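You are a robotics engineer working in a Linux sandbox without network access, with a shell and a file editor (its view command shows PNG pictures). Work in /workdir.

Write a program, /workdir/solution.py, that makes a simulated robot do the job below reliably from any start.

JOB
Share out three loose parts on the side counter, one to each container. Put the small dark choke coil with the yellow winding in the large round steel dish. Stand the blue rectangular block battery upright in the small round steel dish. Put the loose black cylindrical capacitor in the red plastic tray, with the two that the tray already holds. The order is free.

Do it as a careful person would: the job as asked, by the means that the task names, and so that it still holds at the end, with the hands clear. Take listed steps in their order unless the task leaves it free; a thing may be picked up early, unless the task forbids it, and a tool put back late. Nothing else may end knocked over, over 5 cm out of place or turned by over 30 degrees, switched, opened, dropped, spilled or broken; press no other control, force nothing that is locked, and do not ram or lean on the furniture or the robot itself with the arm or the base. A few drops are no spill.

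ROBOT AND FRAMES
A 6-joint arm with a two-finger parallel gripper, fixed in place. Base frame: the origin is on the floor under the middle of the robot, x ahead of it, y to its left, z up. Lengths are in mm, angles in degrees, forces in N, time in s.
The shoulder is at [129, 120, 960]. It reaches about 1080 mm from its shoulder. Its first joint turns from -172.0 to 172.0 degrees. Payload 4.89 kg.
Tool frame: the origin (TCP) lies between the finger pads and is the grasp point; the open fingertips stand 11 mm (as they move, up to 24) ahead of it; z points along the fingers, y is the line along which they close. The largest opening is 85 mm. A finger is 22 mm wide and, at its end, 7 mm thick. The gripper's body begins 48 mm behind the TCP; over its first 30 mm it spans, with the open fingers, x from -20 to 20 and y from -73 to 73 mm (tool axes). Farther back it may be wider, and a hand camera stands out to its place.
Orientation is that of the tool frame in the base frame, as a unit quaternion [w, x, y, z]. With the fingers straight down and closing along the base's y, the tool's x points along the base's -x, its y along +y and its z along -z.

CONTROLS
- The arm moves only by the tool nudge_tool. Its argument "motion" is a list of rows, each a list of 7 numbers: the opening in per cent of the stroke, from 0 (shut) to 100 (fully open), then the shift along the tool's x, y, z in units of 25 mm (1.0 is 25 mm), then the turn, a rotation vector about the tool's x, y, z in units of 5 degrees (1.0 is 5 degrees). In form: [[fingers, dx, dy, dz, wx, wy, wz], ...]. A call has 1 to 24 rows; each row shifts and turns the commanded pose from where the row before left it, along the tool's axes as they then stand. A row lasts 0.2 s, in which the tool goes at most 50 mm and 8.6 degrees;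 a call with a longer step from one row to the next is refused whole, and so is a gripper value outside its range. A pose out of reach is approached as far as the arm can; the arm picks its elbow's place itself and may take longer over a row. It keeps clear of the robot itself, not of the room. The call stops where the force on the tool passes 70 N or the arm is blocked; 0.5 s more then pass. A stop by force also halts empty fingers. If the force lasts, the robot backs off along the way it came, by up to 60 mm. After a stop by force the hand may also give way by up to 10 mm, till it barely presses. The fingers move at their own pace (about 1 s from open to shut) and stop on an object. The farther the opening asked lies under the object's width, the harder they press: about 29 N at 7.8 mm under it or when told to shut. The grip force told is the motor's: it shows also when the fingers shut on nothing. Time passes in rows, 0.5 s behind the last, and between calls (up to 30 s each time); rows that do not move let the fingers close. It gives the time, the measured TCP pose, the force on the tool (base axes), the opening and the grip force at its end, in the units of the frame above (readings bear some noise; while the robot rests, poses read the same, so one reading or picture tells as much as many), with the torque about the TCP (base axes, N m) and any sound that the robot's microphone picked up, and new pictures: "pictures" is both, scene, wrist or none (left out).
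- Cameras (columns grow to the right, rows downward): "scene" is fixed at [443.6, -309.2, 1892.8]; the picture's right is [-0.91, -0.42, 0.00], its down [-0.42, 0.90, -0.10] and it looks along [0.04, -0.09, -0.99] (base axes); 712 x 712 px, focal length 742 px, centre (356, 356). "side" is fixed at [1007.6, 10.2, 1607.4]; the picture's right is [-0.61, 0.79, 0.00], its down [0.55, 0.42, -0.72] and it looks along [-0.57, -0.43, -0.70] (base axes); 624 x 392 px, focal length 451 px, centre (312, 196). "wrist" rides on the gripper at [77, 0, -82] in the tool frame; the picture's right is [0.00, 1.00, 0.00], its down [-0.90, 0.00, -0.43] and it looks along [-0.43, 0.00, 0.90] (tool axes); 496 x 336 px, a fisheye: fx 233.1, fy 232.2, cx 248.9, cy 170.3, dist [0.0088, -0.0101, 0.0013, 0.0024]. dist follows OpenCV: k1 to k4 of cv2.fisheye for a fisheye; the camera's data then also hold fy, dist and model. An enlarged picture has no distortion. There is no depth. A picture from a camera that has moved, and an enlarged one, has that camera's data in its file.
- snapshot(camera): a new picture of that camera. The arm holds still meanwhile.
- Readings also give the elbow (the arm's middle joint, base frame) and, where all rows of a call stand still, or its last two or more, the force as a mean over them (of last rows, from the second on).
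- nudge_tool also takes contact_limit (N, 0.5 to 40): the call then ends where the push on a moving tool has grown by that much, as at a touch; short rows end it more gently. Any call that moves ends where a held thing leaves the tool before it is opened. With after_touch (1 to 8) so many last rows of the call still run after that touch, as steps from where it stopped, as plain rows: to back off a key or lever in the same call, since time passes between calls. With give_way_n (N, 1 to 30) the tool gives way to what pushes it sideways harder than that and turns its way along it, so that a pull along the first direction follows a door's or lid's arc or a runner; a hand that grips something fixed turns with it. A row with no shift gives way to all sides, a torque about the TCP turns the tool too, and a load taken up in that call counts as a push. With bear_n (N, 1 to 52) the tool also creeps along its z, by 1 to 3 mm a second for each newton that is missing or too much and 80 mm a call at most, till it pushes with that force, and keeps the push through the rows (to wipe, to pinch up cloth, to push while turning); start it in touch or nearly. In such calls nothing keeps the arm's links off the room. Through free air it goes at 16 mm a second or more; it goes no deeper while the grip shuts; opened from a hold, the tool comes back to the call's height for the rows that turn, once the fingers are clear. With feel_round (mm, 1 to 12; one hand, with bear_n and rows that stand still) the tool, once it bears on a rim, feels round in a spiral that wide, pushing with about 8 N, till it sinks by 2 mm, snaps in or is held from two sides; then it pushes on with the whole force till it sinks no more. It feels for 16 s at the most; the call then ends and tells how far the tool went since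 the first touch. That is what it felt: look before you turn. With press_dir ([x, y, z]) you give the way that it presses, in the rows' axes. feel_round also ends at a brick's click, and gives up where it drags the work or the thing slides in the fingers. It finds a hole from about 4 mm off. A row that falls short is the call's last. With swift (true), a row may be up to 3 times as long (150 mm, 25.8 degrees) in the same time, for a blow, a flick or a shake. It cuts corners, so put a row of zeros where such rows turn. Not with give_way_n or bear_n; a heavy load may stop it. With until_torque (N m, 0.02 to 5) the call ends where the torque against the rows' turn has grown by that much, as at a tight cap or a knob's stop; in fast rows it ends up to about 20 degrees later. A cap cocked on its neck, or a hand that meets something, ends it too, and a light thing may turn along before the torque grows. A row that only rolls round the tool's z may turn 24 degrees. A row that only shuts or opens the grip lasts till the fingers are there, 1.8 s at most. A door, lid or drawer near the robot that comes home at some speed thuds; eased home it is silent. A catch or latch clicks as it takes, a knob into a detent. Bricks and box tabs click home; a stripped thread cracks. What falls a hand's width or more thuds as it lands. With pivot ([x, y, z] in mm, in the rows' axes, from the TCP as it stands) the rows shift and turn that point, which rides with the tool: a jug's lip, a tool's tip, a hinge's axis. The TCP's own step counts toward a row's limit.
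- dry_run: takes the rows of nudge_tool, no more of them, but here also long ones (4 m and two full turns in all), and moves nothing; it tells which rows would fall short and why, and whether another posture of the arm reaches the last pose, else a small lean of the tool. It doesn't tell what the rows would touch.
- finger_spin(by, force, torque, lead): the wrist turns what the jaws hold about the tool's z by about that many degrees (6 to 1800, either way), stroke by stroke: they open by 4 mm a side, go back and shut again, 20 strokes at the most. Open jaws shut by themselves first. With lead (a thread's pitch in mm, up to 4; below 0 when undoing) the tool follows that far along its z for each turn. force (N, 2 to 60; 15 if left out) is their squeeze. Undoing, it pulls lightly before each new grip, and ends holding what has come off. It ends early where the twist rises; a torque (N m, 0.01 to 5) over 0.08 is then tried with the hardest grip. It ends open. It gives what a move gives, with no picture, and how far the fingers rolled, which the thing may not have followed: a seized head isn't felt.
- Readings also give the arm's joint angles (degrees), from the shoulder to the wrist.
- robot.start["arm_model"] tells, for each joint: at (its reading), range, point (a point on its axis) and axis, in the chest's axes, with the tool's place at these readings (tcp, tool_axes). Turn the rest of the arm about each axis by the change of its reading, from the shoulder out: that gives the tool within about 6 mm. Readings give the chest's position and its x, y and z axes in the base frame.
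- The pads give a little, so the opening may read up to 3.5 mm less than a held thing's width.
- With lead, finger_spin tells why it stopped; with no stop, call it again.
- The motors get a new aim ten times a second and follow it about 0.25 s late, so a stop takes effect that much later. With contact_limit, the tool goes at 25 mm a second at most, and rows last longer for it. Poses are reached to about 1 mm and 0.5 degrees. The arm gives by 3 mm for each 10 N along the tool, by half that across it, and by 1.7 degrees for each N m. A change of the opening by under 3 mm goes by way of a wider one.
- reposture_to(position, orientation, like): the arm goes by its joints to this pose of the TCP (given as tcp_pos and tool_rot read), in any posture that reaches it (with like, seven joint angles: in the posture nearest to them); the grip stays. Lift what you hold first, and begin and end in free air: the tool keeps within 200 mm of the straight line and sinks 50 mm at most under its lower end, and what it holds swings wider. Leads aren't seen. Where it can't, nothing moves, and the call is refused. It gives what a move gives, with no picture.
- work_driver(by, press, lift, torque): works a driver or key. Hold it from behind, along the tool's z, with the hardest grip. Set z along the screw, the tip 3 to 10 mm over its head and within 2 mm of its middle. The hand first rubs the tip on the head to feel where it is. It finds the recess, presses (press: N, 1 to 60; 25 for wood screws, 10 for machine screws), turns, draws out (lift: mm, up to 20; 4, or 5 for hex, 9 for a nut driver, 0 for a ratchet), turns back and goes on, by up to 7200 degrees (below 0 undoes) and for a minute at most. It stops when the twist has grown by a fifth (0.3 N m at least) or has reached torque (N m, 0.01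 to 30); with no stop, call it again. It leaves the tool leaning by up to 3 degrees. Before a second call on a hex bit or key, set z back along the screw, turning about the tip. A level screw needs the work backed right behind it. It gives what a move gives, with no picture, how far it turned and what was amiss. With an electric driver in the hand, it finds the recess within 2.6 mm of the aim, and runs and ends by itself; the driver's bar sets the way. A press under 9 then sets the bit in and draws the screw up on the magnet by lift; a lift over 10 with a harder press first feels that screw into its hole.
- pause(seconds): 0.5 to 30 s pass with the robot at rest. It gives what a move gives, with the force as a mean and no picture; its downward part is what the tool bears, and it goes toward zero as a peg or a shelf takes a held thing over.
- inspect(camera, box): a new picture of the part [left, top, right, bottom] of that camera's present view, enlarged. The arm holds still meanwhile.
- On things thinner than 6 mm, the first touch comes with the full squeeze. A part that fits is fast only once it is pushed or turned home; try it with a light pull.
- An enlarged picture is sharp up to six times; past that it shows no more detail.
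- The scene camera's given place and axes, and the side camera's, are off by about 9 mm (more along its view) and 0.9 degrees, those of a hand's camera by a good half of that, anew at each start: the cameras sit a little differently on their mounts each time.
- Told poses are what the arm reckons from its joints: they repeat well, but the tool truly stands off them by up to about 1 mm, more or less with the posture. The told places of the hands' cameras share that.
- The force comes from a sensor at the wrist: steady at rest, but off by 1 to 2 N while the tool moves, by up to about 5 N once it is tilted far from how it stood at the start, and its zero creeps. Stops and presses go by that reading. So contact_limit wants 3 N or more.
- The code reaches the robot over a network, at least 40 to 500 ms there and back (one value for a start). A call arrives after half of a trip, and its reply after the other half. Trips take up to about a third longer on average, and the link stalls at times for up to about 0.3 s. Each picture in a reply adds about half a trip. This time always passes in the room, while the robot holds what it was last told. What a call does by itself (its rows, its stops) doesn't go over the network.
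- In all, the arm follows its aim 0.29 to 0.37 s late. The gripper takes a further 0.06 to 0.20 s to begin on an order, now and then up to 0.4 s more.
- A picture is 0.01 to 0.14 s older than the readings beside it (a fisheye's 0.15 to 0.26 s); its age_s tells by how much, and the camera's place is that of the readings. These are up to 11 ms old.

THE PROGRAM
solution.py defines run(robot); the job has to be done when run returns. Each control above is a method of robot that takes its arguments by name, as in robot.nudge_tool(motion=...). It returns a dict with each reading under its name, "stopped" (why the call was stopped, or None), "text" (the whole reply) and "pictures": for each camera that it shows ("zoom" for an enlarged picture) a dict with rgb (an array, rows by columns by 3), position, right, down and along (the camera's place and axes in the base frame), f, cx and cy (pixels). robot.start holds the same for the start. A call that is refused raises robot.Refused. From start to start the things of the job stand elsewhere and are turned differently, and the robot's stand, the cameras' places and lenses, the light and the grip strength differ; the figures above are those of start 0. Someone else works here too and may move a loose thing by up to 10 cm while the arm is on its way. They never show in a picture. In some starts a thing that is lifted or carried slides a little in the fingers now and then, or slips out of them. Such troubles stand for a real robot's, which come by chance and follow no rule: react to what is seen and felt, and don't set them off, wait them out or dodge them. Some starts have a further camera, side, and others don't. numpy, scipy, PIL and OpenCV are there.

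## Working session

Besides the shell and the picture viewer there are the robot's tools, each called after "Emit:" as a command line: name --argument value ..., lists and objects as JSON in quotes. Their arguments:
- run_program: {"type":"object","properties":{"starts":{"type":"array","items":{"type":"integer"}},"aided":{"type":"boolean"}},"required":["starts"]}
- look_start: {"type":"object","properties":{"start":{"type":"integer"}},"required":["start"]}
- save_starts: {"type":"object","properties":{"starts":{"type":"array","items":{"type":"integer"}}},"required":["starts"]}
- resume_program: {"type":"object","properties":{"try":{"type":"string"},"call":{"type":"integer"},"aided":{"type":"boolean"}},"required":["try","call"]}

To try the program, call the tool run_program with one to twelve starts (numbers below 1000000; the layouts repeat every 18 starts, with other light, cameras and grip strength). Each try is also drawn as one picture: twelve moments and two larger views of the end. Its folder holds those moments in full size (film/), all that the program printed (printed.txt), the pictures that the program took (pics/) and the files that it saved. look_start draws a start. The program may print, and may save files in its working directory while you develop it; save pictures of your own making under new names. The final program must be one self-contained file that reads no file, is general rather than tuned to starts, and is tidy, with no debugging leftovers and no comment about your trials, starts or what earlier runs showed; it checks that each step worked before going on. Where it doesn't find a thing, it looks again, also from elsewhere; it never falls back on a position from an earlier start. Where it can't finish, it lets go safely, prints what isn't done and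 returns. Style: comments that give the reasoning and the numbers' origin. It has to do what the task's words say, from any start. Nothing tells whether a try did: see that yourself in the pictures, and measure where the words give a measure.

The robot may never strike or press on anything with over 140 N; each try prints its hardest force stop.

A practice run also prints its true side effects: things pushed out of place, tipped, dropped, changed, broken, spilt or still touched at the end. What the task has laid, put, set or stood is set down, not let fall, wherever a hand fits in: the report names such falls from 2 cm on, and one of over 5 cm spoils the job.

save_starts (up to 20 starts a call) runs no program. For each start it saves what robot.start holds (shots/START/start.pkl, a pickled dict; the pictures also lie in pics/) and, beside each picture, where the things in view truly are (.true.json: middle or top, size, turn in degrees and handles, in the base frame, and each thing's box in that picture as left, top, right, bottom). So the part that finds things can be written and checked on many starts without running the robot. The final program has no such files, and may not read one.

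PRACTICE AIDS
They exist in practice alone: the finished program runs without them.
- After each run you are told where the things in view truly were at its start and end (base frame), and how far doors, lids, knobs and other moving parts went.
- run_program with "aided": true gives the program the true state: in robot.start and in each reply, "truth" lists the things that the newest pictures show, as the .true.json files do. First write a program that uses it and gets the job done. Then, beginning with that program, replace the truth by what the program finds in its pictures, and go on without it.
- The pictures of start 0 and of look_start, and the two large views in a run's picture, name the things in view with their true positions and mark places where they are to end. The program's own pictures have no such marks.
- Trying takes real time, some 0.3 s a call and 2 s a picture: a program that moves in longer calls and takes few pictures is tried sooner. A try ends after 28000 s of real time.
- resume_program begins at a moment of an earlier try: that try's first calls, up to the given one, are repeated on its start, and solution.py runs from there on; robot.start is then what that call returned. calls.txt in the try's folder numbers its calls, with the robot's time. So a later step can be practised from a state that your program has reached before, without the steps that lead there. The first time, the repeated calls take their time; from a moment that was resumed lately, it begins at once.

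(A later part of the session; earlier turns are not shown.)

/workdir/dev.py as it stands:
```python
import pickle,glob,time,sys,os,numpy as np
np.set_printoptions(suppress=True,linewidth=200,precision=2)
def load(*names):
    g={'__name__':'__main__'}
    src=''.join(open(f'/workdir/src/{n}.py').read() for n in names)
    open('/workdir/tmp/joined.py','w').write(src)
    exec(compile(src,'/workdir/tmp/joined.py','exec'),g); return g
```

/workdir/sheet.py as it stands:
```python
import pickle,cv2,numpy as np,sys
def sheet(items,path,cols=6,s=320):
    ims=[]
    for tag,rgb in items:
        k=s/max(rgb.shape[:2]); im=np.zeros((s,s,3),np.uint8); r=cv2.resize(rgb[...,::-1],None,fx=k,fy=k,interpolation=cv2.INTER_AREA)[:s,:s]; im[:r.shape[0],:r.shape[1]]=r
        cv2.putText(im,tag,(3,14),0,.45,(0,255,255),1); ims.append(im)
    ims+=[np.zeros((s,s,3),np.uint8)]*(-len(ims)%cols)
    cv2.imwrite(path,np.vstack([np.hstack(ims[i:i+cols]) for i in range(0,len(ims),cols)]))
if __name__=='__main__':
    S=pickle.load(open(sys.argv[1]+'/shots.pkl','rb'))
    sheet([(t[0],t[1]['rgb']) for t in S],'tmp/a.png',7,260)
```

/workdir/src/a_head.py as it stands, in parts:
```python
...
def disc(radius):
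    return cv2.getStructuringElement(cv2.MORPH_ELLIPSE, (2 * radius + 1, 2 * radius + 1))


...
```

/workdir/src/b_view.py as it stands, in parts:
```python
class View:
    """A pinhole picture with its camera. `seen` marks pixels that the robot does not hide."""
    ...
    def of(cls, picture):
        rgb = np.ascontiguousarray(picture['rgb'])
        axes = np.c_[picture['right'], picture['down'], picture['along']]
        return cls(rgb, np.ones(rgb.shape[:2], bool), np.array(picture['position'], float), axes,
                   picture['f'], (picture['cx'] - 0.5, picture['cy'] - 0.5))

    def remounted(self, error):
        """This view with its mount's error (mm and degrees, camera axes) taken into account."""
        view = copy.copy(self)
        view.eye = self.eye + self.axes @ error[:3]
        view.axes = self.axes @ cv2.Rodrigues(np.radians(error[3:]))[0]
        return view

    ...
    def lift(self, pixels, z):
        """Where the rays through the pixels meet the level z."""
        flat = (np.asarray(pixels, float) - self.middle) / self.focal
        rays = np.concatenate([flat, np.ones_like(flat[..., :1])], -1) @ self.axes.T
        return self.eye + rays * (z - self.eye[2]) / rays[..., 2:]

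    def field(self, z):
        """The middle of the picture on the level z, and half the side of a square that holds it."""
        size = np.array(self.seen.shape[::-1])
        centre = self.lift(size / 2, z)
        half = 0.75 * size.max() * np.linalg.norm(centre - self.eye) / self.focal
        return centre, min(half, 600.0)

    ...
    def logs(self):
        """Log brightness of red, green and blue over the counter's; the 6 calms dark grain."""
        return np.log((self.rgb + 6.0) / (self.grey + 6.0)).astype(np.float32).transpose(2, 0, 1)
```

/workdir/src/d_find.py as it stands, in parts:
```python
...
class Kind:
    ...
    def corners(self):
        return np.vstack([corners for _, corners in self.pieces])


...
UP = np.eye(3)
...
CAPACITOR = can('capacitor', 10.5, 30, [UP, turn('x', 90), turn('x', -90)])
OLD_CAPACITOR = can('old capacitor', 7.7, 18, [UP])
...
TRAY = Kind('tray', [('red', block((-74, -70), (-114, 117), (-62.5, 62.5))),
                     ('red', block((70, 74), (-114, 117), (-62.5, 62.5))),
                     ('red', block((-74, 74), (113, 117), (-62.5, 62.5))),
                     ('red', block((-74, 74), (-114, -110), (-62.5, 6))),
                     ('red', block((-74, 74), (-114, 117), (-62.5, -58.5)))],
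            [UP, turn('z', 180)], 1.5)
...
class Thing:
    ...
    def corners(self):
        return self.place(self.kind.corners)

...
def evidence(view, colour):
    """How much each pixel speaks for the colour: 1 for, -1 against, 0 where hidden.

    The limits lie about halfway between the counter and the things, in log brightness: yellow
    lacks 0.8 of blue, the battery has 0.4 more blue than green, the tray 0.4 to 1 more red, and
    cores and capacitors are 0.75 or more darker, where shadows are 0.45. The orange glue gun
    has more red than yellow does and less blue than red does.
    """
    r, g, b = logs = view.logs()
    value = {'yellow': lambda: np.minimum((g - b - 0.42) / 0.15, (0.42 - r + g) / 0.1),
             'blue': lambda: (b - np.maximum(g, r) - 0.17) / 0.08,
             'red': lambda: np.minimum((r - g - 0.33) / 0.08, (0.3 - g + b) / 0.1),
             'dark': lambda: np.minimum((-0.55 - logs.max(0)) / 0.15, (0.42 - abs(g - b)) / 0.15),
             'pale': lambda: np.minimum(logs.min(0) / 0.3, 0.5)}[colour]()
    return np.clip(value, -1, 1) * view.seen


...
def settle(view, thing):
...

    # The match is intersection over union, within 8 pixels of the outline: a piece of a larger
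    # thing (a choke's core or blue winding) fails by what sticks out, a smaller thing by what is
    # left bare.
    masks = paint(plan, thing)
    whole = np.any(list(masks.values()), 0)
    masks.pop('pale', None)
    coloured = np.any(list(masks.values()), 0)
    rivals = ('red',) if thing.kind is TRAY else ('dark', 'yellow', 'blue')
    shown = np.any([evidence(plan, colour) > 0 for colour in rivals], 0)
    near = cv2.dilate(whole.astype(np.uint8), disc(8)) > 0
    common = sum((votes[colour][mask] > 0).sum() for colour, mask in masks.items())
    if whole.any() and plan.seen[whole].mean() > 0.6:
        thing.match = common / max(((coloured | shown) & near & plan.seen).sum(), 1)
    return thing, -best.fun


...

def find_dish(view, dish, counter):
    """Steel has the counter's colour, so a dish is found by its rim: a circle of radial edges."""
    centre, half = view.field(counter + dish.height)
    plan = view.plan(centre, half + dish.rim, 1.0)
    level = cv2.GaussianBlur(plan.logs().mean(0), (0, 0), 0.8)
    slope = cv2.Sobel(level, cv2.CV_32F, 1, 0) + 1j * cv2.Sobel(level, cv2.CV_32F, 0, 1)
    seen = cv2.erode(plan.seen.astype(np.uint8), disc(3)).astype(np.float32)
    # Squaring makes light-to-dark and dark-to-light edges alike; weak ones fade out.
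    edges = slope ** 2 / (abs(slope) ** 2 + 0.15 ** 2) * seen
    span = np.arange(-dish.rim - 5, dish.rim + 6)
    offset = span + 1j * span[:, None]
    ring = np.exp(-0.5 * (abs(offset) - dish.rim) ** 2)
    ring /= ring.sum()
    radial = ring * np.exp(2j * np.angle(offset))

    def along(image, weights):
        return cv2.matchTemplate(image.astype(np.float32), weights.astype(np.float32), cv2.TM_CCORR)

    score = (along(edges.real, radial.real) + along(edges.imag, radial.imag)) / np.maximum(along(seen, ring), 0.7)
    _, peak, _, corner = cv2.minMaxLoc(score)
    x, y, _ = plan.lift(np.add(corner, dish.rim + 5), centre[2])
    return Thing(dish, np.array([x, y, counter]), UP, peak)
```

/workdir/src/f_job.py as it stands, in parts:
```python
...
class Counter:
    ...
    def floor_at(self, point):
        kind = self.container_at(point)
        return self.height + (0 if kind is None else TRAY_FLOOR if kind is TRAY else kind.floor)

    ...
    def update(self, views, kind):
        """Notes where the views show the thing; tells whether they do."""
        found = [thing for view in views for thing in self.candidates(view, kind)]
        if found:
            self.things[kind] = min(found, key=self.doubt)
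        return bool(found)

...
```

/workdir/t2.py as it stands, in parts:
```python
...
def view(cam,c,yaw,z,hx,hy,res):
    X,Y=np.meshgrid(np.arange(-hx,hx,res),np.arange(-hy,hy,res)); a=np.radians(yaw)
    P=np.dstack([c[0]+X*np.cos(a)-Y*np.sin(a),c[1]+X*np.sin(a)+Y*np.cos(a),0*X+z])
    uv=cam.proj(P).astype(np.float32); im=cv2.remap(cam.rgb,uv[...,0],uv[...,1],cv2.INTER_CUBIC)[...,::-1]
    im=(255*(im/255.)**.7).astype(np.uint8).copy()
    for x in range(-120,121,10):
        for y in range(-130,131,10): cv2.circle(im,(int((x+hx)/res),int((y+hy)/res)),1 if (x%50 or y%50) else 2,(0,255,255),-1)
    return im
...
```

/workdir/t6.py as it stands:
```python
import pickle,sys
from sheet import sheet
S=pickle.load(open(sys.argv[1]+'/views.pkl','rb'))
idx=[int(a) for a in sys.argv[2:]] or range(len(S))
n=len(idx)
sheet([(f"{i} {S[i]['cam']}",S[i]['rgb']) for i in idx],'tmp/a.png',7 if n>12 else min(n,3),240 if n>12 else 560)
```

View /workdir/tmp/a.png

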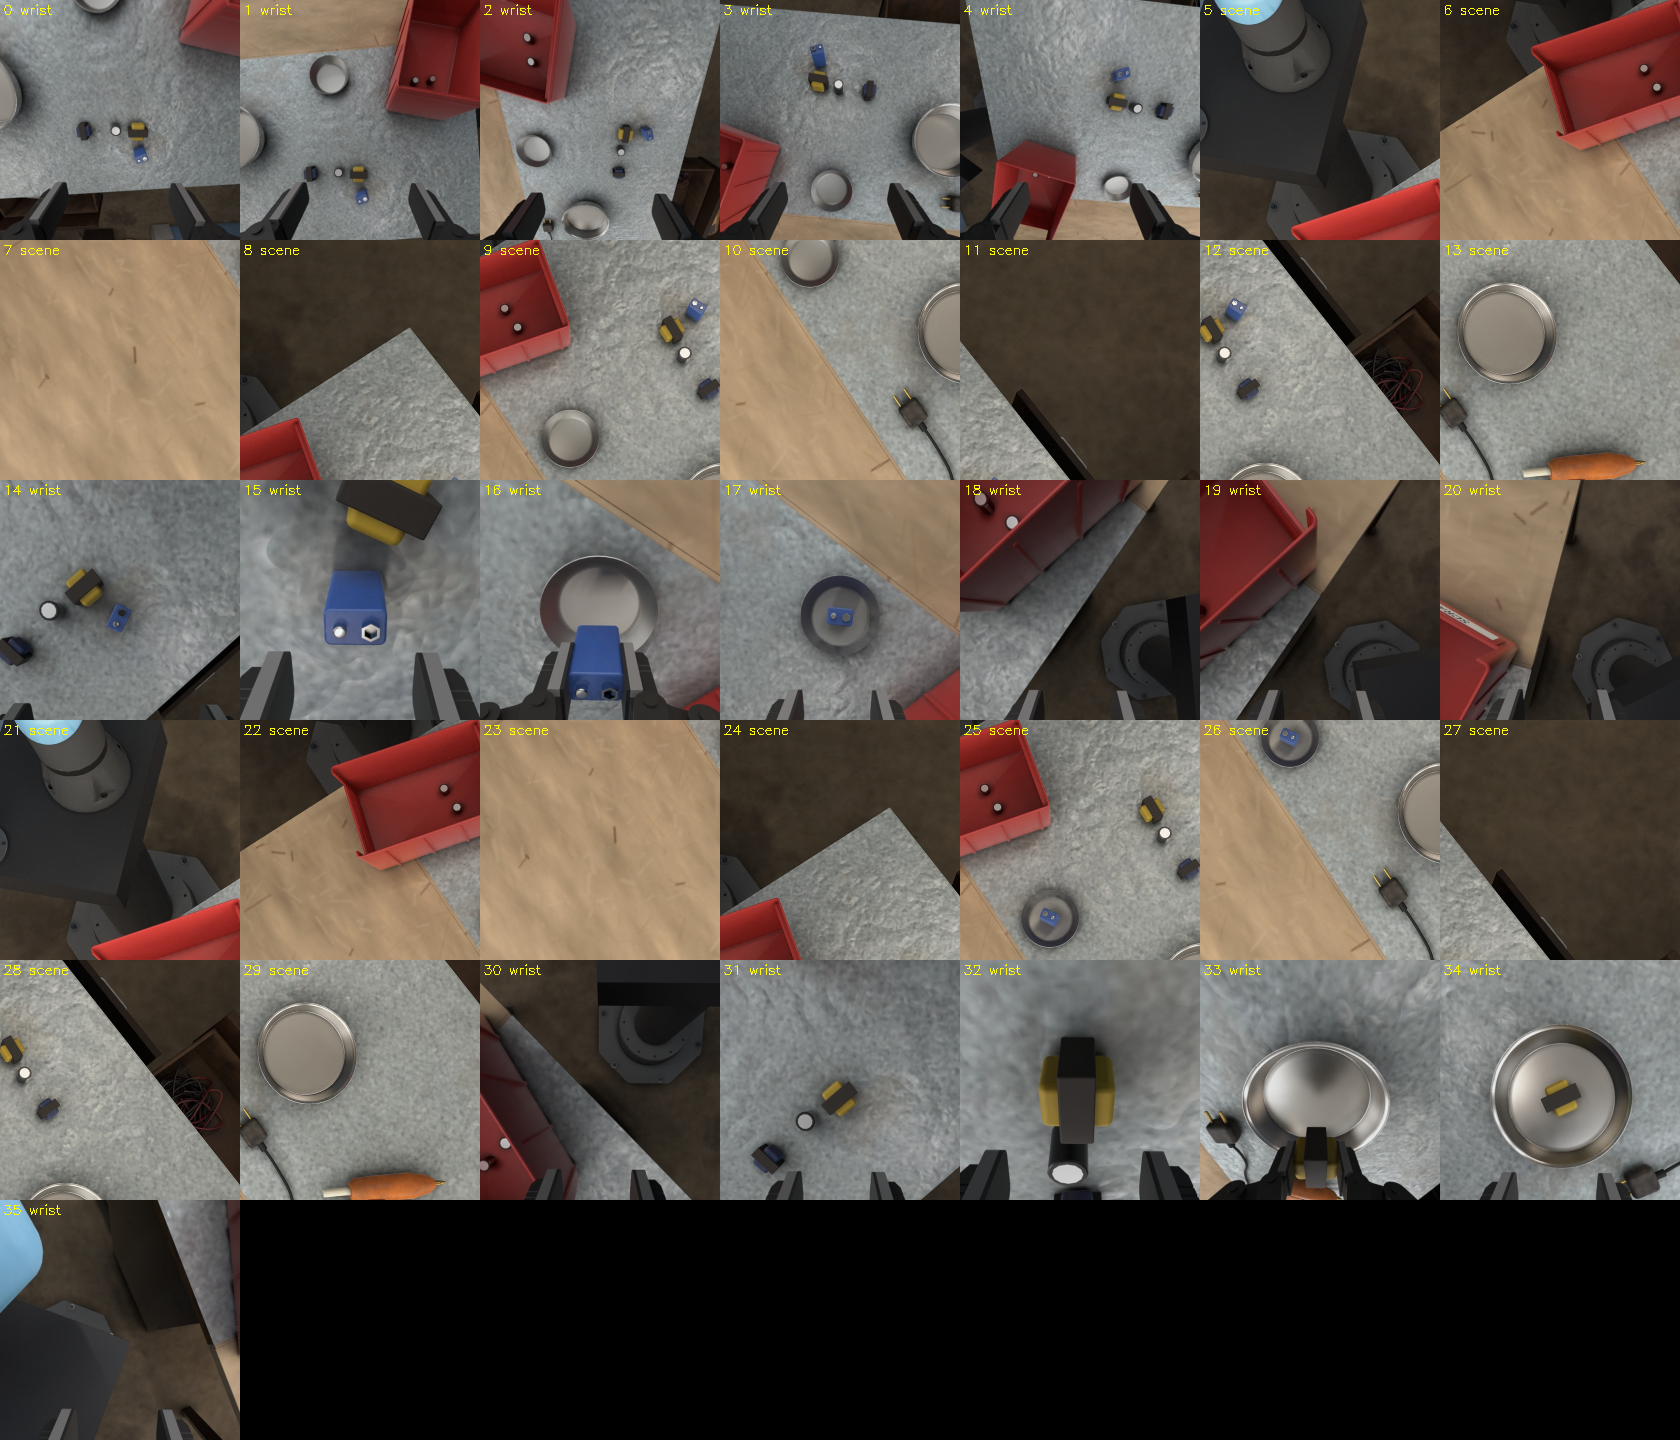

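```bash
cd /workdir && python3 t6.py runs/007_start13 17 28 31 34 30 35; python3 - <<'E'
from dev import *
from sheet import sheet
import cv2
sheet([(str(i),pickle.load(open(f'shots/{i}/start.pkl','rb'))['pictures']['scene']['rgb']) for i in range(18)],'tmp/b.png',6,300)
E
```

```text
(no output)
```

View /workdir/tmp/a.png

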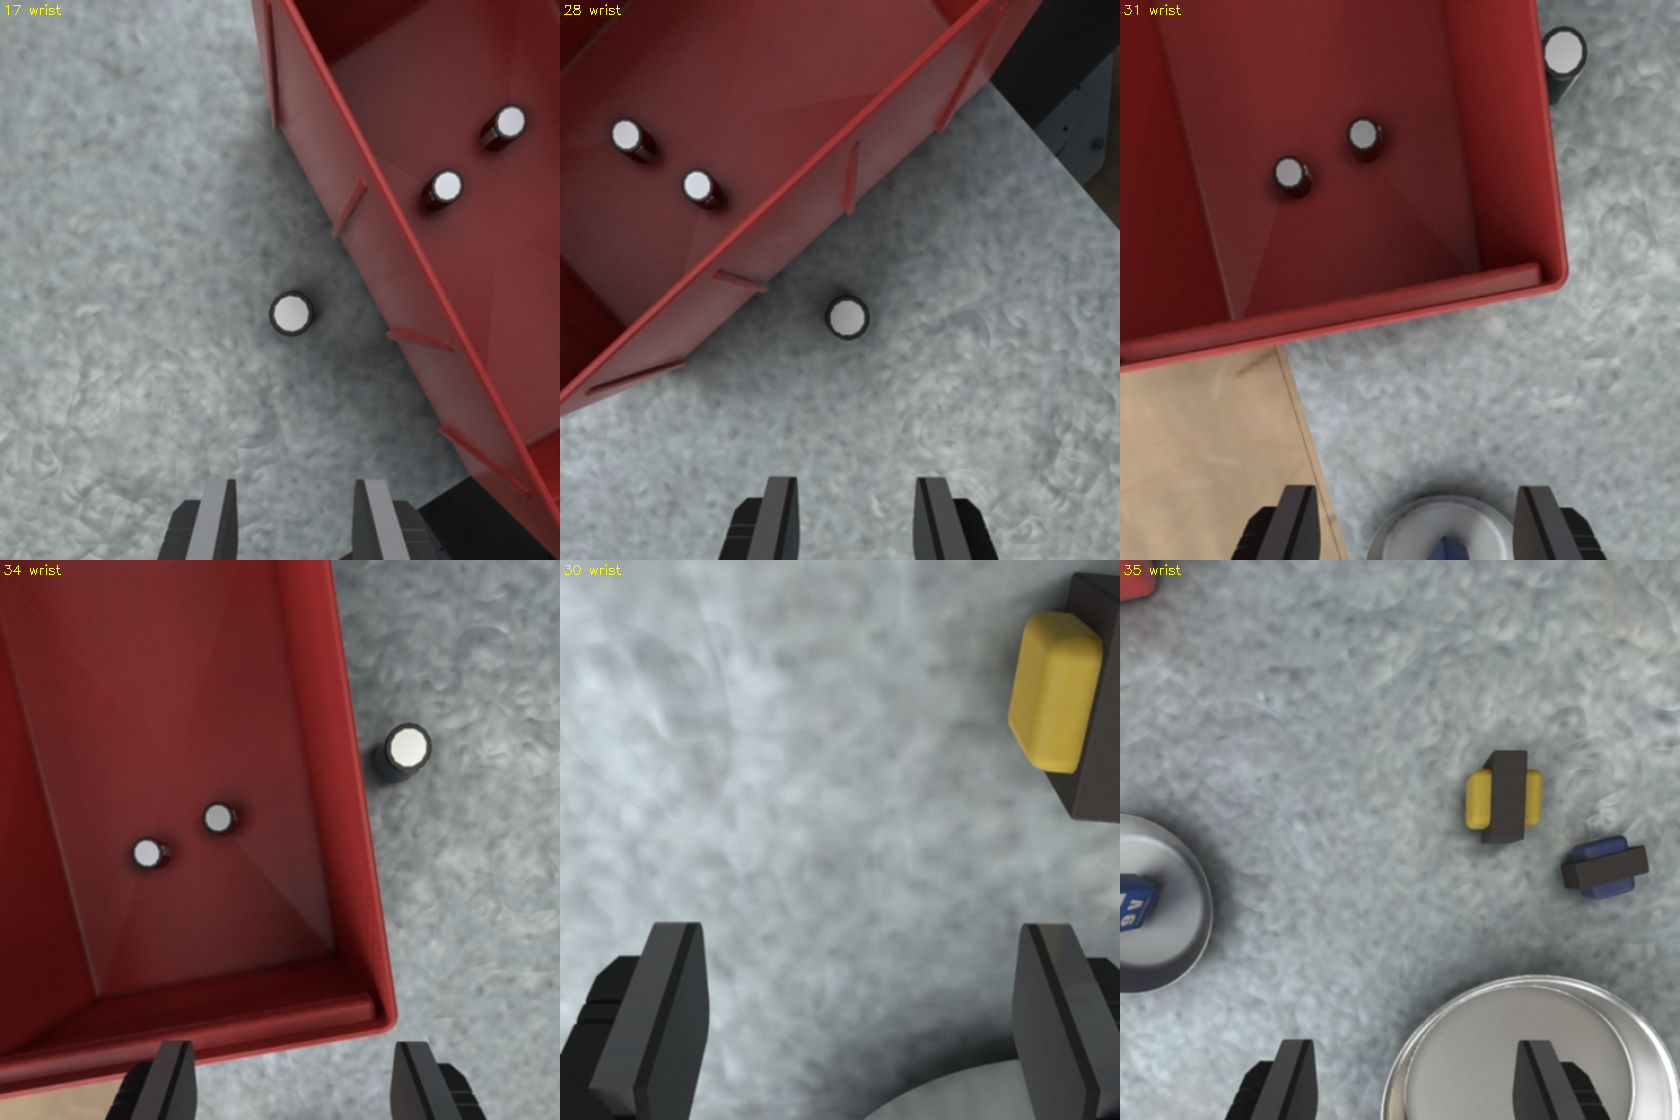

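View /workdir/tmp/b.png

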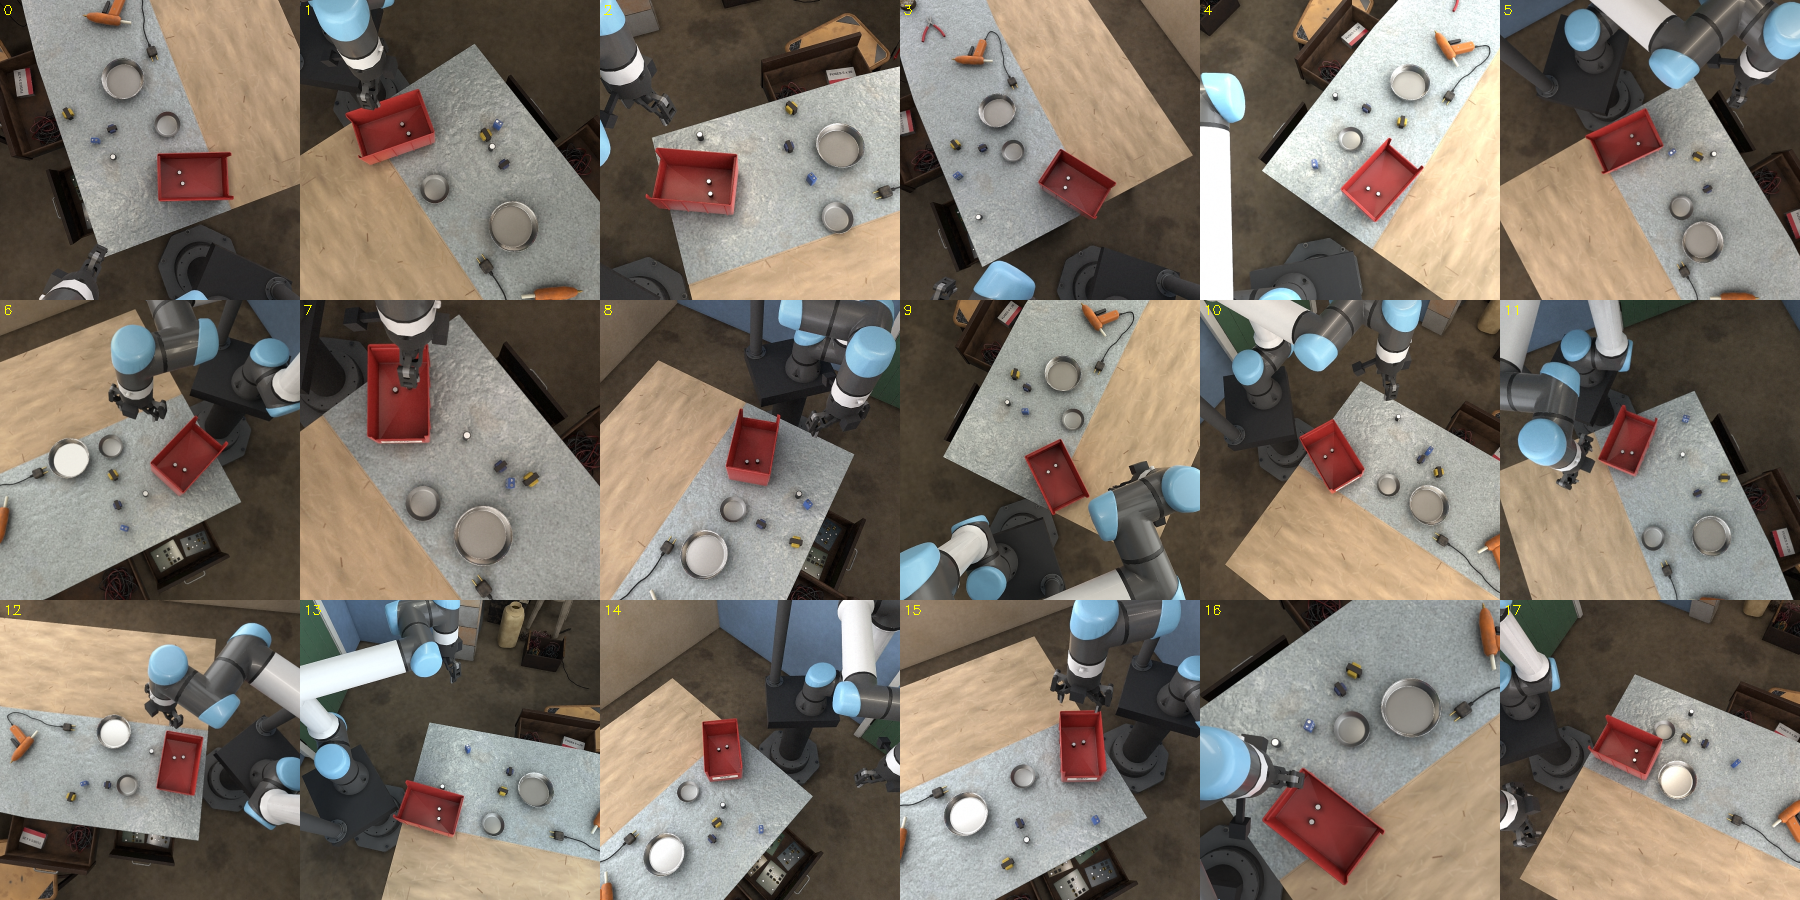

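```bash
cd /workdir && ls runs/007_start1; grep -n "" runs/007_start1/calls.txt | sed -n '108,120p' | cut -c1-400; python3 - <<'E'
from dev import *
import json
for i in range(18):
    T=json.load(open(glob.glob(f'shots/{i}/pics/*scene*.true.json')[0]))
    T=T if isinstance(T,list) else T.get('things',T)
    out=[]
    for t in T:
        c=t.get('centre',t.get('top'))
        if t['name'] in('scrap tray','new capacitor','block battery','old choke','screw dish','sorting dish'): out.append(f"{t['name'][:7]}({c[0]:.0f},{c[1]:.0f}) r{np.hypot(*c[:2]):.0f}")
    print(i,*out)
E
```

```text
calls.txt
film
film.png
log.txt
pics
printed.txt
solution.py
views.pkl
0 old cho(823,-414) r921 sorting(696,-607) r924 block b(690,-367) r782 screw d(486,-528) r718 new cap(610,-342) r699 scrap t(334,-392) r515
1 old cho(620,-309) r693 sorting(745,-585) r947 block b(653,-270) r707 screw d(488,-513) r708 new cap(646,-347) r733 scrap t(326,-354) r481 screw d(488,-513) r708
2 old cho(859,-310) r913 sorting(792,-503) r938 block b(656,-466) r805 screw d(583,-580) r822 new cap(635,-89) r641 scrap t(483,-169) r512
3 old cho(836,-409) r931 sorting(725,-595) r938 block b(774,-294) r828 screw d(608,-458) r761 new cap(639,-174) r662 scrap t(331,-392) r513
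4 old cho(579,-478) r751 sorting(722,-539) r901 block b(477,-136) r496 screw d(549,-281) r617 new cap(727,-253) r770 scrap t(368,-349) r507
5 old cho(555,-285) r624 sorting(648,-588) r875 block b(455,-295) r542 screw d(543,-491) r732 new cap(611,-260) r664 scrap t(279,-309) r416
6 old cho(598,-380) r709 sorting(596,-552) r812 block b(759,-271) r806 screw d(498,-430) r658 new cap(622,-245) r669 scrap t(455,-146) r478 screw d(498,-430) r658 old cho(693,-325) r765
7 old cho(812,-385) r899 sorting(700,-544) r887 block b(757,-402) r857 screw d(536,-484) r722 new cap(629,-290) r693 scrap t(445,-216) r495
8 old cho(745,-266) r791 sorting(706,-564) r904 block b(637,-187) r664 screw d(585,-440) r732 new cap(594,-205) r628 scrap t(397,-315) r507 old cho(658,-360) r750
9 old cho(763,-296) r818 sorting(694,-482) r845 block b(596,-286) r661 screw d(503,-462) r683 new cap(656,-229) r695 scrap t(306,-320) r443 screw d(503,-462) r683
10 old cho(712,-497) r868 sorting(629,-615) r880 block b(697,-405) r806 screw d(500,-508) r713 new cap(612,-233) r655 scrap t(303,-365) r474 old cho(658,-431) r787 screw d(500,-508) r713
11 old cho(772,-226) r804 sorting(794,-460) r918 block b(540,-50) r542 screw d(591,-555) r811 new cap(581,-200) r614 scrap t(363,-240) r435
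12 old cho(774,-450) r895 sorting(462,-562) r728 block b(695,-459) r833 screw d(556,-344) r654 new cap(384,-394) r550 scrap t(332,-276) r432 screw d(556,-344) r654
13 old cho(575,-414) r709 sorting(688,-487) r843 block b(562,-170) r587 screw d(456,-500) r677 new cap(369,-256) r449 scrap t(272,-317) r418
14 old cho(632,-450) r776 sorting(745,-639) r982 block b(665,-276) r720 screw d(501,-573) r761 new cap(564,-426) r707 scrap t(337,-427) r544
15 old cho(863,-422) r961 sorting(759,-614) r976 block b(637,-186) r664 screw d(566,-481) r743 new cap(774,-389) r866 scrap t(407,-310) r512
16 old cho(747,-424) r859 sorting(665,-580) r882 block b(586,-332) r674 screw d(594,-440) r739 new cap(531,-255) r589 scrap t(352,-411) r541 screw d(594,-440) r739 old cho(693,-396) r798
17 old cho(663,-383) r766 sorting(561,-536) r776 block b(808,-552) r979 screw d(590,-322) r672 new cap(728,-284) r781 scrap t(417,-361) r552
```

```bash
cd /workdir && python3 - <<'E'
import re
s=open('src/d_find.py').read()
i=s.index('def find_dish')
s=s[:i]+'''def rings(plan, radius, order, contrast):
    """For each pixel, the share of a circle round it (radius in pixels) that is a radial edge.

    Order 1 wants a bright inside; order 2 takes light-to-dark and dark-to-light edges alike.
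    Edges whose Sobel slope of log brightness is under `contrast` fade out.
    """
    level = cv2.GaussianBlur(plan.logs().mean(0), (0, 0), 0.8)
    slope = cv2.Sobel(level, cv2.CV_32F, 1, 0) + 1j * cv2.Sobel(level, cv2.CV_32F, 0, 1)
    seen = cv2.erode(plan.seen.astype(np.uint8), disc(3))
    edges = (-slope / np.hypot(abs(slope), contrast)) ** order * seen
    span = np.arange(-int(radius) - 5, int(radius) + 6)
    offset = span + 1j * span[:, None]
    ring = np.exp(-0.5 * (abs(offset) - radius) ** 2)
    ring /= ring.sum()
    radial = ring * np.exp(1j * order * np.angle(offset))

    def along(image, weights):
        return cv2.filter2D(image.astype(np.float32), -1, weights, borderType=cv2.BORDER_CONSTANT)

    # Up to three tenths of the circle may be hidden.
    return (along(edges.real, radial.real) + along(edges.imag, radial.imag)) / np.maximum(along(seen, ring), 0.7)


def find_dish(view, dish, counter):
    """Steel has the counter's colour, so a dish is found by its rim."""
    centre, half = view.field(counter + dish.height)
    plan = view.plan(centre, half, 1.0)
    _, peak, _, pixel = cv2.minMaxLoc(rings(plan, dish.rim, 2, 0.15))
    x, y, _ = plan.lift(pixel, centre[2])
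    return Thing(dish, np.array([x, y, counter]), UP, peak)


def find_standing_cans(view, kind, counter, floor_at):
    """A standing capacitor shows from any side above as a bright disc, of its size, edged with black."""
    radius, height = kind.pieces[1][1][0, 0], np.ptp(kind.corners[:, 2])
    plan = view.plan(*view.field(counter + height), kind.scale)
    score = rings(plan, radius / kind.scale, 1, 0.6)
    found = []
    for v, u in np.argwhere((score > 0.4) & (score == cv2.dilate(score, disc(8)))):
        floor = floor_at(plan.lift((u, v), counter + height))
        found.append(Thing(kind, plan.lift((u, v), floor + height) - (0, 0, height / 2), UP, score[v, u]))
    return found
'''
s=s.replace('''    rivals = ('red',) if thing.kind is TRAY else ('dark', 'yellow', 'blue')
''','''    rivals = ('red',) if thing.kind is TRAY else ('black', 'yellow', 'blue')
''')
s=s.replace('''    shown = np.any([evidence(plan, colour) > 0 for colour in rivals], 0)
''','''    shown = np.any([evidence(plan, colour) > 0 for colour in rivals], 0)
''')
s=s.replace('''             'pale': lambda''','''             'black': lambda: (-0.7 - logs.max(0)) / 0.15,
             'pale': lambda''')
open('src/d_find.py','w').write(s)
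E
cat > t7.py <<'E'
from dev import *
globals().update(load('a_head','b_view','c_cal','d_find'))
cal=pickle.load(open('tmp/cal.pkl','rb'))
st={}
for f in list(cal):
    S=pickle.load(open(f,'rb')); x=cal[f]
    for tag,pic,truth,pose,gap in S:
        if tag.startswith(('scene','grip','lift','carry','down','dest')): continue
        v=View.of(pic).remounted(x[:6])
        for k,nm in ((CAPACITOR,'new capacitor'),(OLD_CAPACITOR,'old capacitor')):
            T=[np.array(t.get('centre',t.get('top'))) for t in truth if ('capacitor' in t['name']) and (t['name']=='new capacitor')==(k is CAPACITOR)]
            t0=time.time(); F=find_standing_cans(v,k,790,lambda p:790 if k is CAPACITOR else 794); dt=time.time()-t0
            for a in F:
                d=min([np.linalg.norm((a.centre-c)[:2]) for c in T]+[99])
                st.setdefault((k.name,tag[:3],bool(d<8)),[]).append((a.match,d,dt))
                if d>=8 and a.match>0.55: print('false',f[5:16],tag,k.name,a.centre,round(a.match,2),round(d))
            if k is CAPACITOR and 'capacitor' in tag and not any(a.match>0.6 for a in F): print('miss',f[5:16],tag,[round(a.match,2) for a in F])
for k in sorted(st):
    a=np.array(st[k]); print(k,len(a),np.percentile(a[:,0],[0,10,50,100]),np.percentile(a[:,1],[50,100]),a[:,2].mean().round(2))
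for r in (1,7,13):
    S=pickle.load(open(f'runs/007_start{r}/views.pkl','rb'))
    for i,s in enumerate(S[5:],5):
        v=View(s['rgb'],s['seen'],s['eye'],s['axes'],s['focal'],s['middle'])
        o=[(k.name[:3],a.centre[:2].round().tolist(),round(float(a.match),2)) for k in (CAPACITOR,OLD_CAPACITOR) for a in find_standing_cans(v,k,790,lambda p:790) if a.match>0.5]
        if o: print(r,i,s['cam'],o)
E
python3 t7.py 2>&1 | cut -c1-200 | tail -90
```

```text
false 006_start32 pre old choke old capacitor [ 683.35 -465.5   803.  ] 0.61 99
false 006_start32 pre old choke old capacitor [ 647.02 -499.88  803.  ] 0.57 99
false 006_start32 after old choke old capacitor [ 735.36 -643.09  803.  ] 0.63 99
false 006_start32 after old choke old capacitor [ 754.31 -643.58  803.  ] 0.63 99
('capacitor', 'aft', False) 68 [0.4  0.4  0.43 0.57] [99. 99.] 0.1
('capacitor', 'aft', True) 5 [0.49 0.56 0.89 0.91] [2.11 3.06] 0.11
('capacitor', 'cal', False) 369 [0.4  0.4  0.43 0.71] [99. 99.] 0.88
('capacitor', 'cal', True) 61 [0.47 0.86 0.9  0.93] [1.24 2.84] 0.9
('capacitor', 'los', False) 2 [0.44 0.44 0.44 0.45] [99. 99.] 0.28
('capacitor', 'los', True) 1 [0.9 0.9 0.9 0.9] [1.41 1.41] 0.28
('capacitor', 'ove', False) 24 [0.4  0.41 0.45 0.54] [99. 99.] 0.16
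('capacitor', 'ove', True) 20 [0.45 0.91 0.92 0.93] [1.07 2.21] 0.19
('capacitor', 'pre', False) 23 [0.4  0.41 0.42 0.52] [99. 99.] 0.04
('capacitor', 'pre', True) 14 [0.64 0.88 0.92 0.94] [1.45 2.31] 0.04
('old capacitor', 'aft', False) 202 [0.4  0.4  0.43 0.72] [99. 99.] 0.11
('old capacitor', 'aft', True) 13 [0.41 0.43 0.78 0.94] [1.01 5.21] 0.1
('old capacitor', 'cal', False) 711 [0.4  0.41 0.43 0.8 ] [99. 99.] 0.91
('old capacitor', 'cal', True) 43 [0.43 0.65 0.9  0.93] [1.17 3.56] 0.91
('old capacitor', 'los', False) 3 [0.4  0.41 0.42 0.42] [99. 99.] 0.25
('old capacitor', 'ove', False) 68 [0.4  0.4  0.44 0.53] [99. 99.] 0.17
('old capacitor', 'ove', True) 5 [0.5  0.65 0.91 0.93] [1.66 2.49] 0.17
('old capacitor', 'pre', False) 100 [0.4  0.41 0.47 0.65] [99. 99.] 0.05
1 6 scene [('old', [341.0, -321.0], 0.93), ('old', [369.0, -349.0], 0.94)]
1 9 scene [('cap', [645.0, -346.0], 0.91), ('old', [342.0, -320.0], 0.93), ('old', [369.0, -348.0], 0.94)]
1 12 scene [('cap', [645.0, -346.0], 0.9)]
1 13 scene [('old', [833.0, -771.0], 0.55)]
1 14 wrist [('cap', [646.0, -346.0], 0.93)]
1 18 wrist [('old', [343.0, -323.0], 0.9), ('old', [371.0, -351.0], 0.93)]
1 22 scene [('old', [341.0, -321.0], 0.93), ('old', [369.0, -349.0], 0.94)]
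1 25 scene [('cap', [645.0, -346.0], 0.91), ('old', [342.0, -320.0], 0.93), ('old', [369.0, -348.0], 0.94)]
1 28 scene [('cap', [645.0, -346.0], 0.9)]
1 29 scene [('old', [833.0, -771.0], 0.55)]
1 30 wrist [('old', [343.0, -323.0], 0.89), ('old', [371.0, -350.0], 0.9)]
1 31 wrist [('cap', [645.0, -346.0], 0.92)]
1 32 wrist [('cap', [645.0, -346.0], 0.92)]
7 5 scene [('old', [457.0, -173.0], 0.92), ('old', [421.0, -188.0], 0.92)]
7 6 scene [('old', [421.0, -191.0], 0.59), ('old', [500.0, -320.0], 0.51)]
7 8 scene [('old', [457.0, -173.0], 0.92), ('old', [420.0, -189.0], 0.92)]
7 9 scene [('cap', [629.0, -292.0], 0.9), ('old', [421.0, -191.0], 0.6), ('old', [431.0, -330.0], 0.52)]
7 18 wrist [('cap', [629.0, -292.0], 0.92)]
7 19 wrist [('cap', [630.0, -292.0], 0.9)]
7 20 wrist [('old', [459.0, -174.0], 0.93), ('old', [422.0, -189.0], 0.92)]
7 21 wrist [('cap', [423.0, -243.0], 0.91), ('old', [458.0, -174.0], 0.93), ('old', [421.0, -190.0], 0.93)]
7 27 wrist [('cap', [423.0, -243.0], 0.91), ('old', [458.0, -173.0], 0.93), ('old', [421.0, -189.0], 0.93)]
7 28 scene [('cap', [423.0, -242.0], 0.9), ('old', [457.0, -173.0], 0.92), ('old', [421.0, -188.0], 0.93)]
7 29 scene [('cap', [422.0, -242.0], 0.91), ('old', [421.0, -191.0], 0.6), ('old', [500.0, -320.0], 0.53)]
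7 31 scene [('cap', [423.0, -242.0], 0.91), ('old', [457.0, -173.0], 0.92), ('old', [420.0, -189.0], 0.92)]
7 32 scene [('cap', [423.0, -242.0], 0.9), ('old', [421.0, -191.0], 0.62), ('old', [431.0, -330.0], 0.53)]
7 37 wrist [('cap', [423.0, -243.0], 0.91), ('old', [458.0, -174.0], 0.94), ('old', [421.0, -189.0], 0.93)]
7 38 wrist [('cap', [422.0, -242.0], 0.9), ('old', [457.0, -173.0], 0.92), ('old', [420.0, -188.0], 0.91)]
7 39 wrist [('cap', [423.0, -243.0], 0.9), ('old', [458.0, -174.0], 0.94), ('old', [421.0, -189.0], 0.93)]
7 40 wrist [('cap', [422.0, -242.0], 0.9), ('old', [457.0, -172.0], 0.92), ('old', [420.0, -188.0], 0.91)]
7 41 wrist [('cap', [423.0, -243.0], 0.91), ('old', [458.0, -174.0], 0.94), ('old', [421.0, -189.0], 0.93)]
13 9 scene [('cap', [370.0, -254.0], 0.91), ('old', [308.0, -324.0], 0.89)]
13 10 scene [('cap', [370.0, -254.0], 0.92), ('old', [307.0, -325.0], 0.93), ('old', [285.0, -357.0], 0.94)]
13 12 scene [('old', [799.0, -738.0], 0.54)]
13 16 wrist [('old', [566.0, -411.0], 0.52)]
13 17 wrist [('cap', [370.0, -255.0], 0.92), ('old', [307.0, -327.0], 0.92), ('old', [284.0, -360.0], 0.92)]
13 18 wrist [('old', [307.0, -325.0], 0.92), ('old', [412.0, -338.0], 0.62), ('old', [284.0, -358.0], 0.92), ('old', [255.0, -472.0], 0.52)]
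13 19 wrist [('cap', [309.0, -330.0], 0.6), ('cap', [304.0, -461.0], 0.59), ('old', [308.0, -325.0], 0.92), ('old', [285.0, -358.0], 0.92), ('old', [306.0, -467.0], 0.64)]
13 24 scene [('cap', [370.0, -254.0], 0.91), ('old', [308.0, -324.0], 0.89)]
13 25 scene [('cap', [370.0, -254.0], 0.92), ('old', [307.0, -325.0], 0.93), ('old', [285.0, -357.0], 0.94)]
13 27 scene [('old', [799.0, -738.0], 0.55)]
13 28 wrist [('cap', [370.0, -255.0], 0.92), ('old', [306.0, -327.0], 0.92), ('old', [283.0, -360.0], 0.93)]
13 29 wrist [('old', [435.0, -504.0], 0.57)]
13 31 wrist [('cap', [370.0, -255.0], 0.9), ('old', [306.0, -325.0], 0.92), ('old', [409.0, -340.0], 0.63), ('old', [283.0, -358.0], 0.92)]
13 32 wrist [('cap', [369.0, -255.0], 0.91), ('old', [306.0, -327.0], 0.92), ('old', [283.0, -360.0], 0.93)]
13 33 wrist [('old', [307.0, -325.0], 0.92), ('old', [284.0, -358.0], 0.92), ('old', [292.0, -465.0], 0.59)]
13 34 wrist [('cap', [370.0, -255.0], 0.91), ('cap', [415.0, -372.0], 0.58), ('old', [307.0, -327.0], 0.92), ('old', [284.0, -360.0], 0.92), ('old', [421.0, -375.0], 0.65), ('old', [356.0, -431.0], 0.
13 35 wrist [('old', [590.0, -371.0], 0.52)]
13 40 wrist [('cap', [369.0, -255.0], 0.92), ('old', [306.0, -326.0], 0.7)]
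13 41 wrist [('cap', [370.0, -254.0], 0.91), ('old', [306.0, -325.0], 0.91), ('old', [415.0, -348.0], 0.65), ('old', [283.0, -358.0], 0.93), ('old', [472.0, -525.0], 0.52)]
13 42 wrist [('cap', [369.0, -255.0], 0.92)]
13 43 wrist [('cap', [370.0, -254.0], 0.91), ('old', [306.0, -325.0], 0.92), ('old', [415.0, -348.0], 0.66), ('old', [283.0, -358.0], 0.92), ('old', [472.0, -525.0], 0.53)]
13 45 wrist [('cap', [369.0, -255.0], 0.92), ('old', [308.0, -325.0], 0.51)]
13 46 wrist [('cap', [370.0, -255.0], 0.92), ('old', [306.0, -326.0], 0.92), ('old', [415.0, -349.0], 0.65), ('old', [284.0, -359.0], 0.92)]
13 47 wrist [('cap', [370.0, -255.0], 0.91), ('old', [307.0, -326.0], 0.55)]
13 48 wrist [('cap', [369.0, -255.0], 0.9), ('old', [306.0, -325.0], 0.92), ('old', [414.0, -348.0], 0.66), ('old', [283.0, -358.0], 0.93), ('old', [472.0, -525.0], 0.51)]
13 49 wrist [('cap', [369.0, -255.0], 0.91)]
13 50 wrist [('cap', [370.0, -255.0], 0.91), ('old', [306.0, -325.0], 0.93), ('old', [415.0, -348.0], 0.66), ('old', [283.0, -358.0], 0.93)]
13 51 wrist [('cap', [370.0, -255.0], 0.92), ('old', [308.0, -325.0], 0.54)]
13 52 wrist [('cap', [370.0, -254.0], 0.91), ('old', [306.0, -325.0], 0.92), ('old', [414.0, -348.0], 0.66), ('old', [283.0, -358.0], 0.93), ('old', [472.0, -525.0], 0.56)]
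13 53 wrist [('cap', [369.0, -255.0], 0.92), ('old', [306.0, -326.0], 0.6)]
13 54 wrist [('cap', [369.0, -256.0], 0.91), ('old', [306.0, -326.0], 0.93), ('old', [414.0, -349.0], 0.65), ('old', [283.0, -359.0], 0.92)]
13 55 wrist [('cap', [369.0, -255.0], 0.92), ('old', [306.0, -326.0], 0.61)]
13 56 wrist [('cap', [370.0, -255.0], 0.92), ('old', [306.0, -326.0], 0.92), ('old', [414.0, -349.0], 0.66), ('old', [283.0, -359.0], 0.93), ('old', [472.0, -526.0], 0.52)]
13 57 wrist [('cap', [369.0, -255.0], 0.92), ('old', [306.0, -326.0], 0.57)]
13 58 wrist [('cap', [370.0, -255.0], 0.92), ('old', [306.0, -326.0], 0.92), ('old', [415.0, -348.0], 0.65), ('old', [283.0, -358.0], 0.92)]
13 59 wrist [('cap', [369.0, -255.0], 0.92), ('old', [308.0, -325.0], 0.53)]
13 60 wrist [('cap', [370.0, -254.0], 0.91), ('old', [306.0, -325.0], 0.91), ('old', [415.0, -348.0], 0.65), ('old', [283.0, -358.0], 0.93), ('old', [472.0, -525.0], 0.54)]
```

```bash
cd /workdir && cat > t8.py <<'E'
from dev import *
from sheet import sheet
globals().update(load('a_head','b_view','c_cal','d_find'))
cal=pickle.load(open('tmp/cal.pkl','rb'))
items=[]
for f in list(cal):
    S=pickle.load(open(f,'rb')); x=cal[f]
    for tag,pic,truth,pose,gap in S:
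        if tag.startswith(('scene','grip','lift','carry','down','dest')): continue
        v=View.of(pic).remounted(x[:6])
        T=[np.array(t.get('centre',t.get('top'))) for t in truth if t['name']=='new capacitor']
        if not(T or 'cal' in tag): continue
        F=find_standing_cans(v,CAPACITOR,790,lambda p:790)
        for c in T:
            m=max([a.match for a in F if np.linalg.norm((a.centre-c)[:2])<8]+[0])
            if m<0.85: items.append((f'{f[14:16]} {tag[:8]} {m:.2f}',v.plan(np.r_[c[:2],820],40,.4).rgb))
        for a in F:
            if a.match>0.62 and all(np.linalg.norm((a.centre-c)[:2])>8 for c in T): items.append((f'F {f[14:16]} {tag[:8]} {a.match:.2f}',v.plan(a.centre+(0,0,15),40,.4).rgb))
sheet(items,'tmp/a.png',8,200); print(len(items))
E
python3 t8.py
```

```text
100
```

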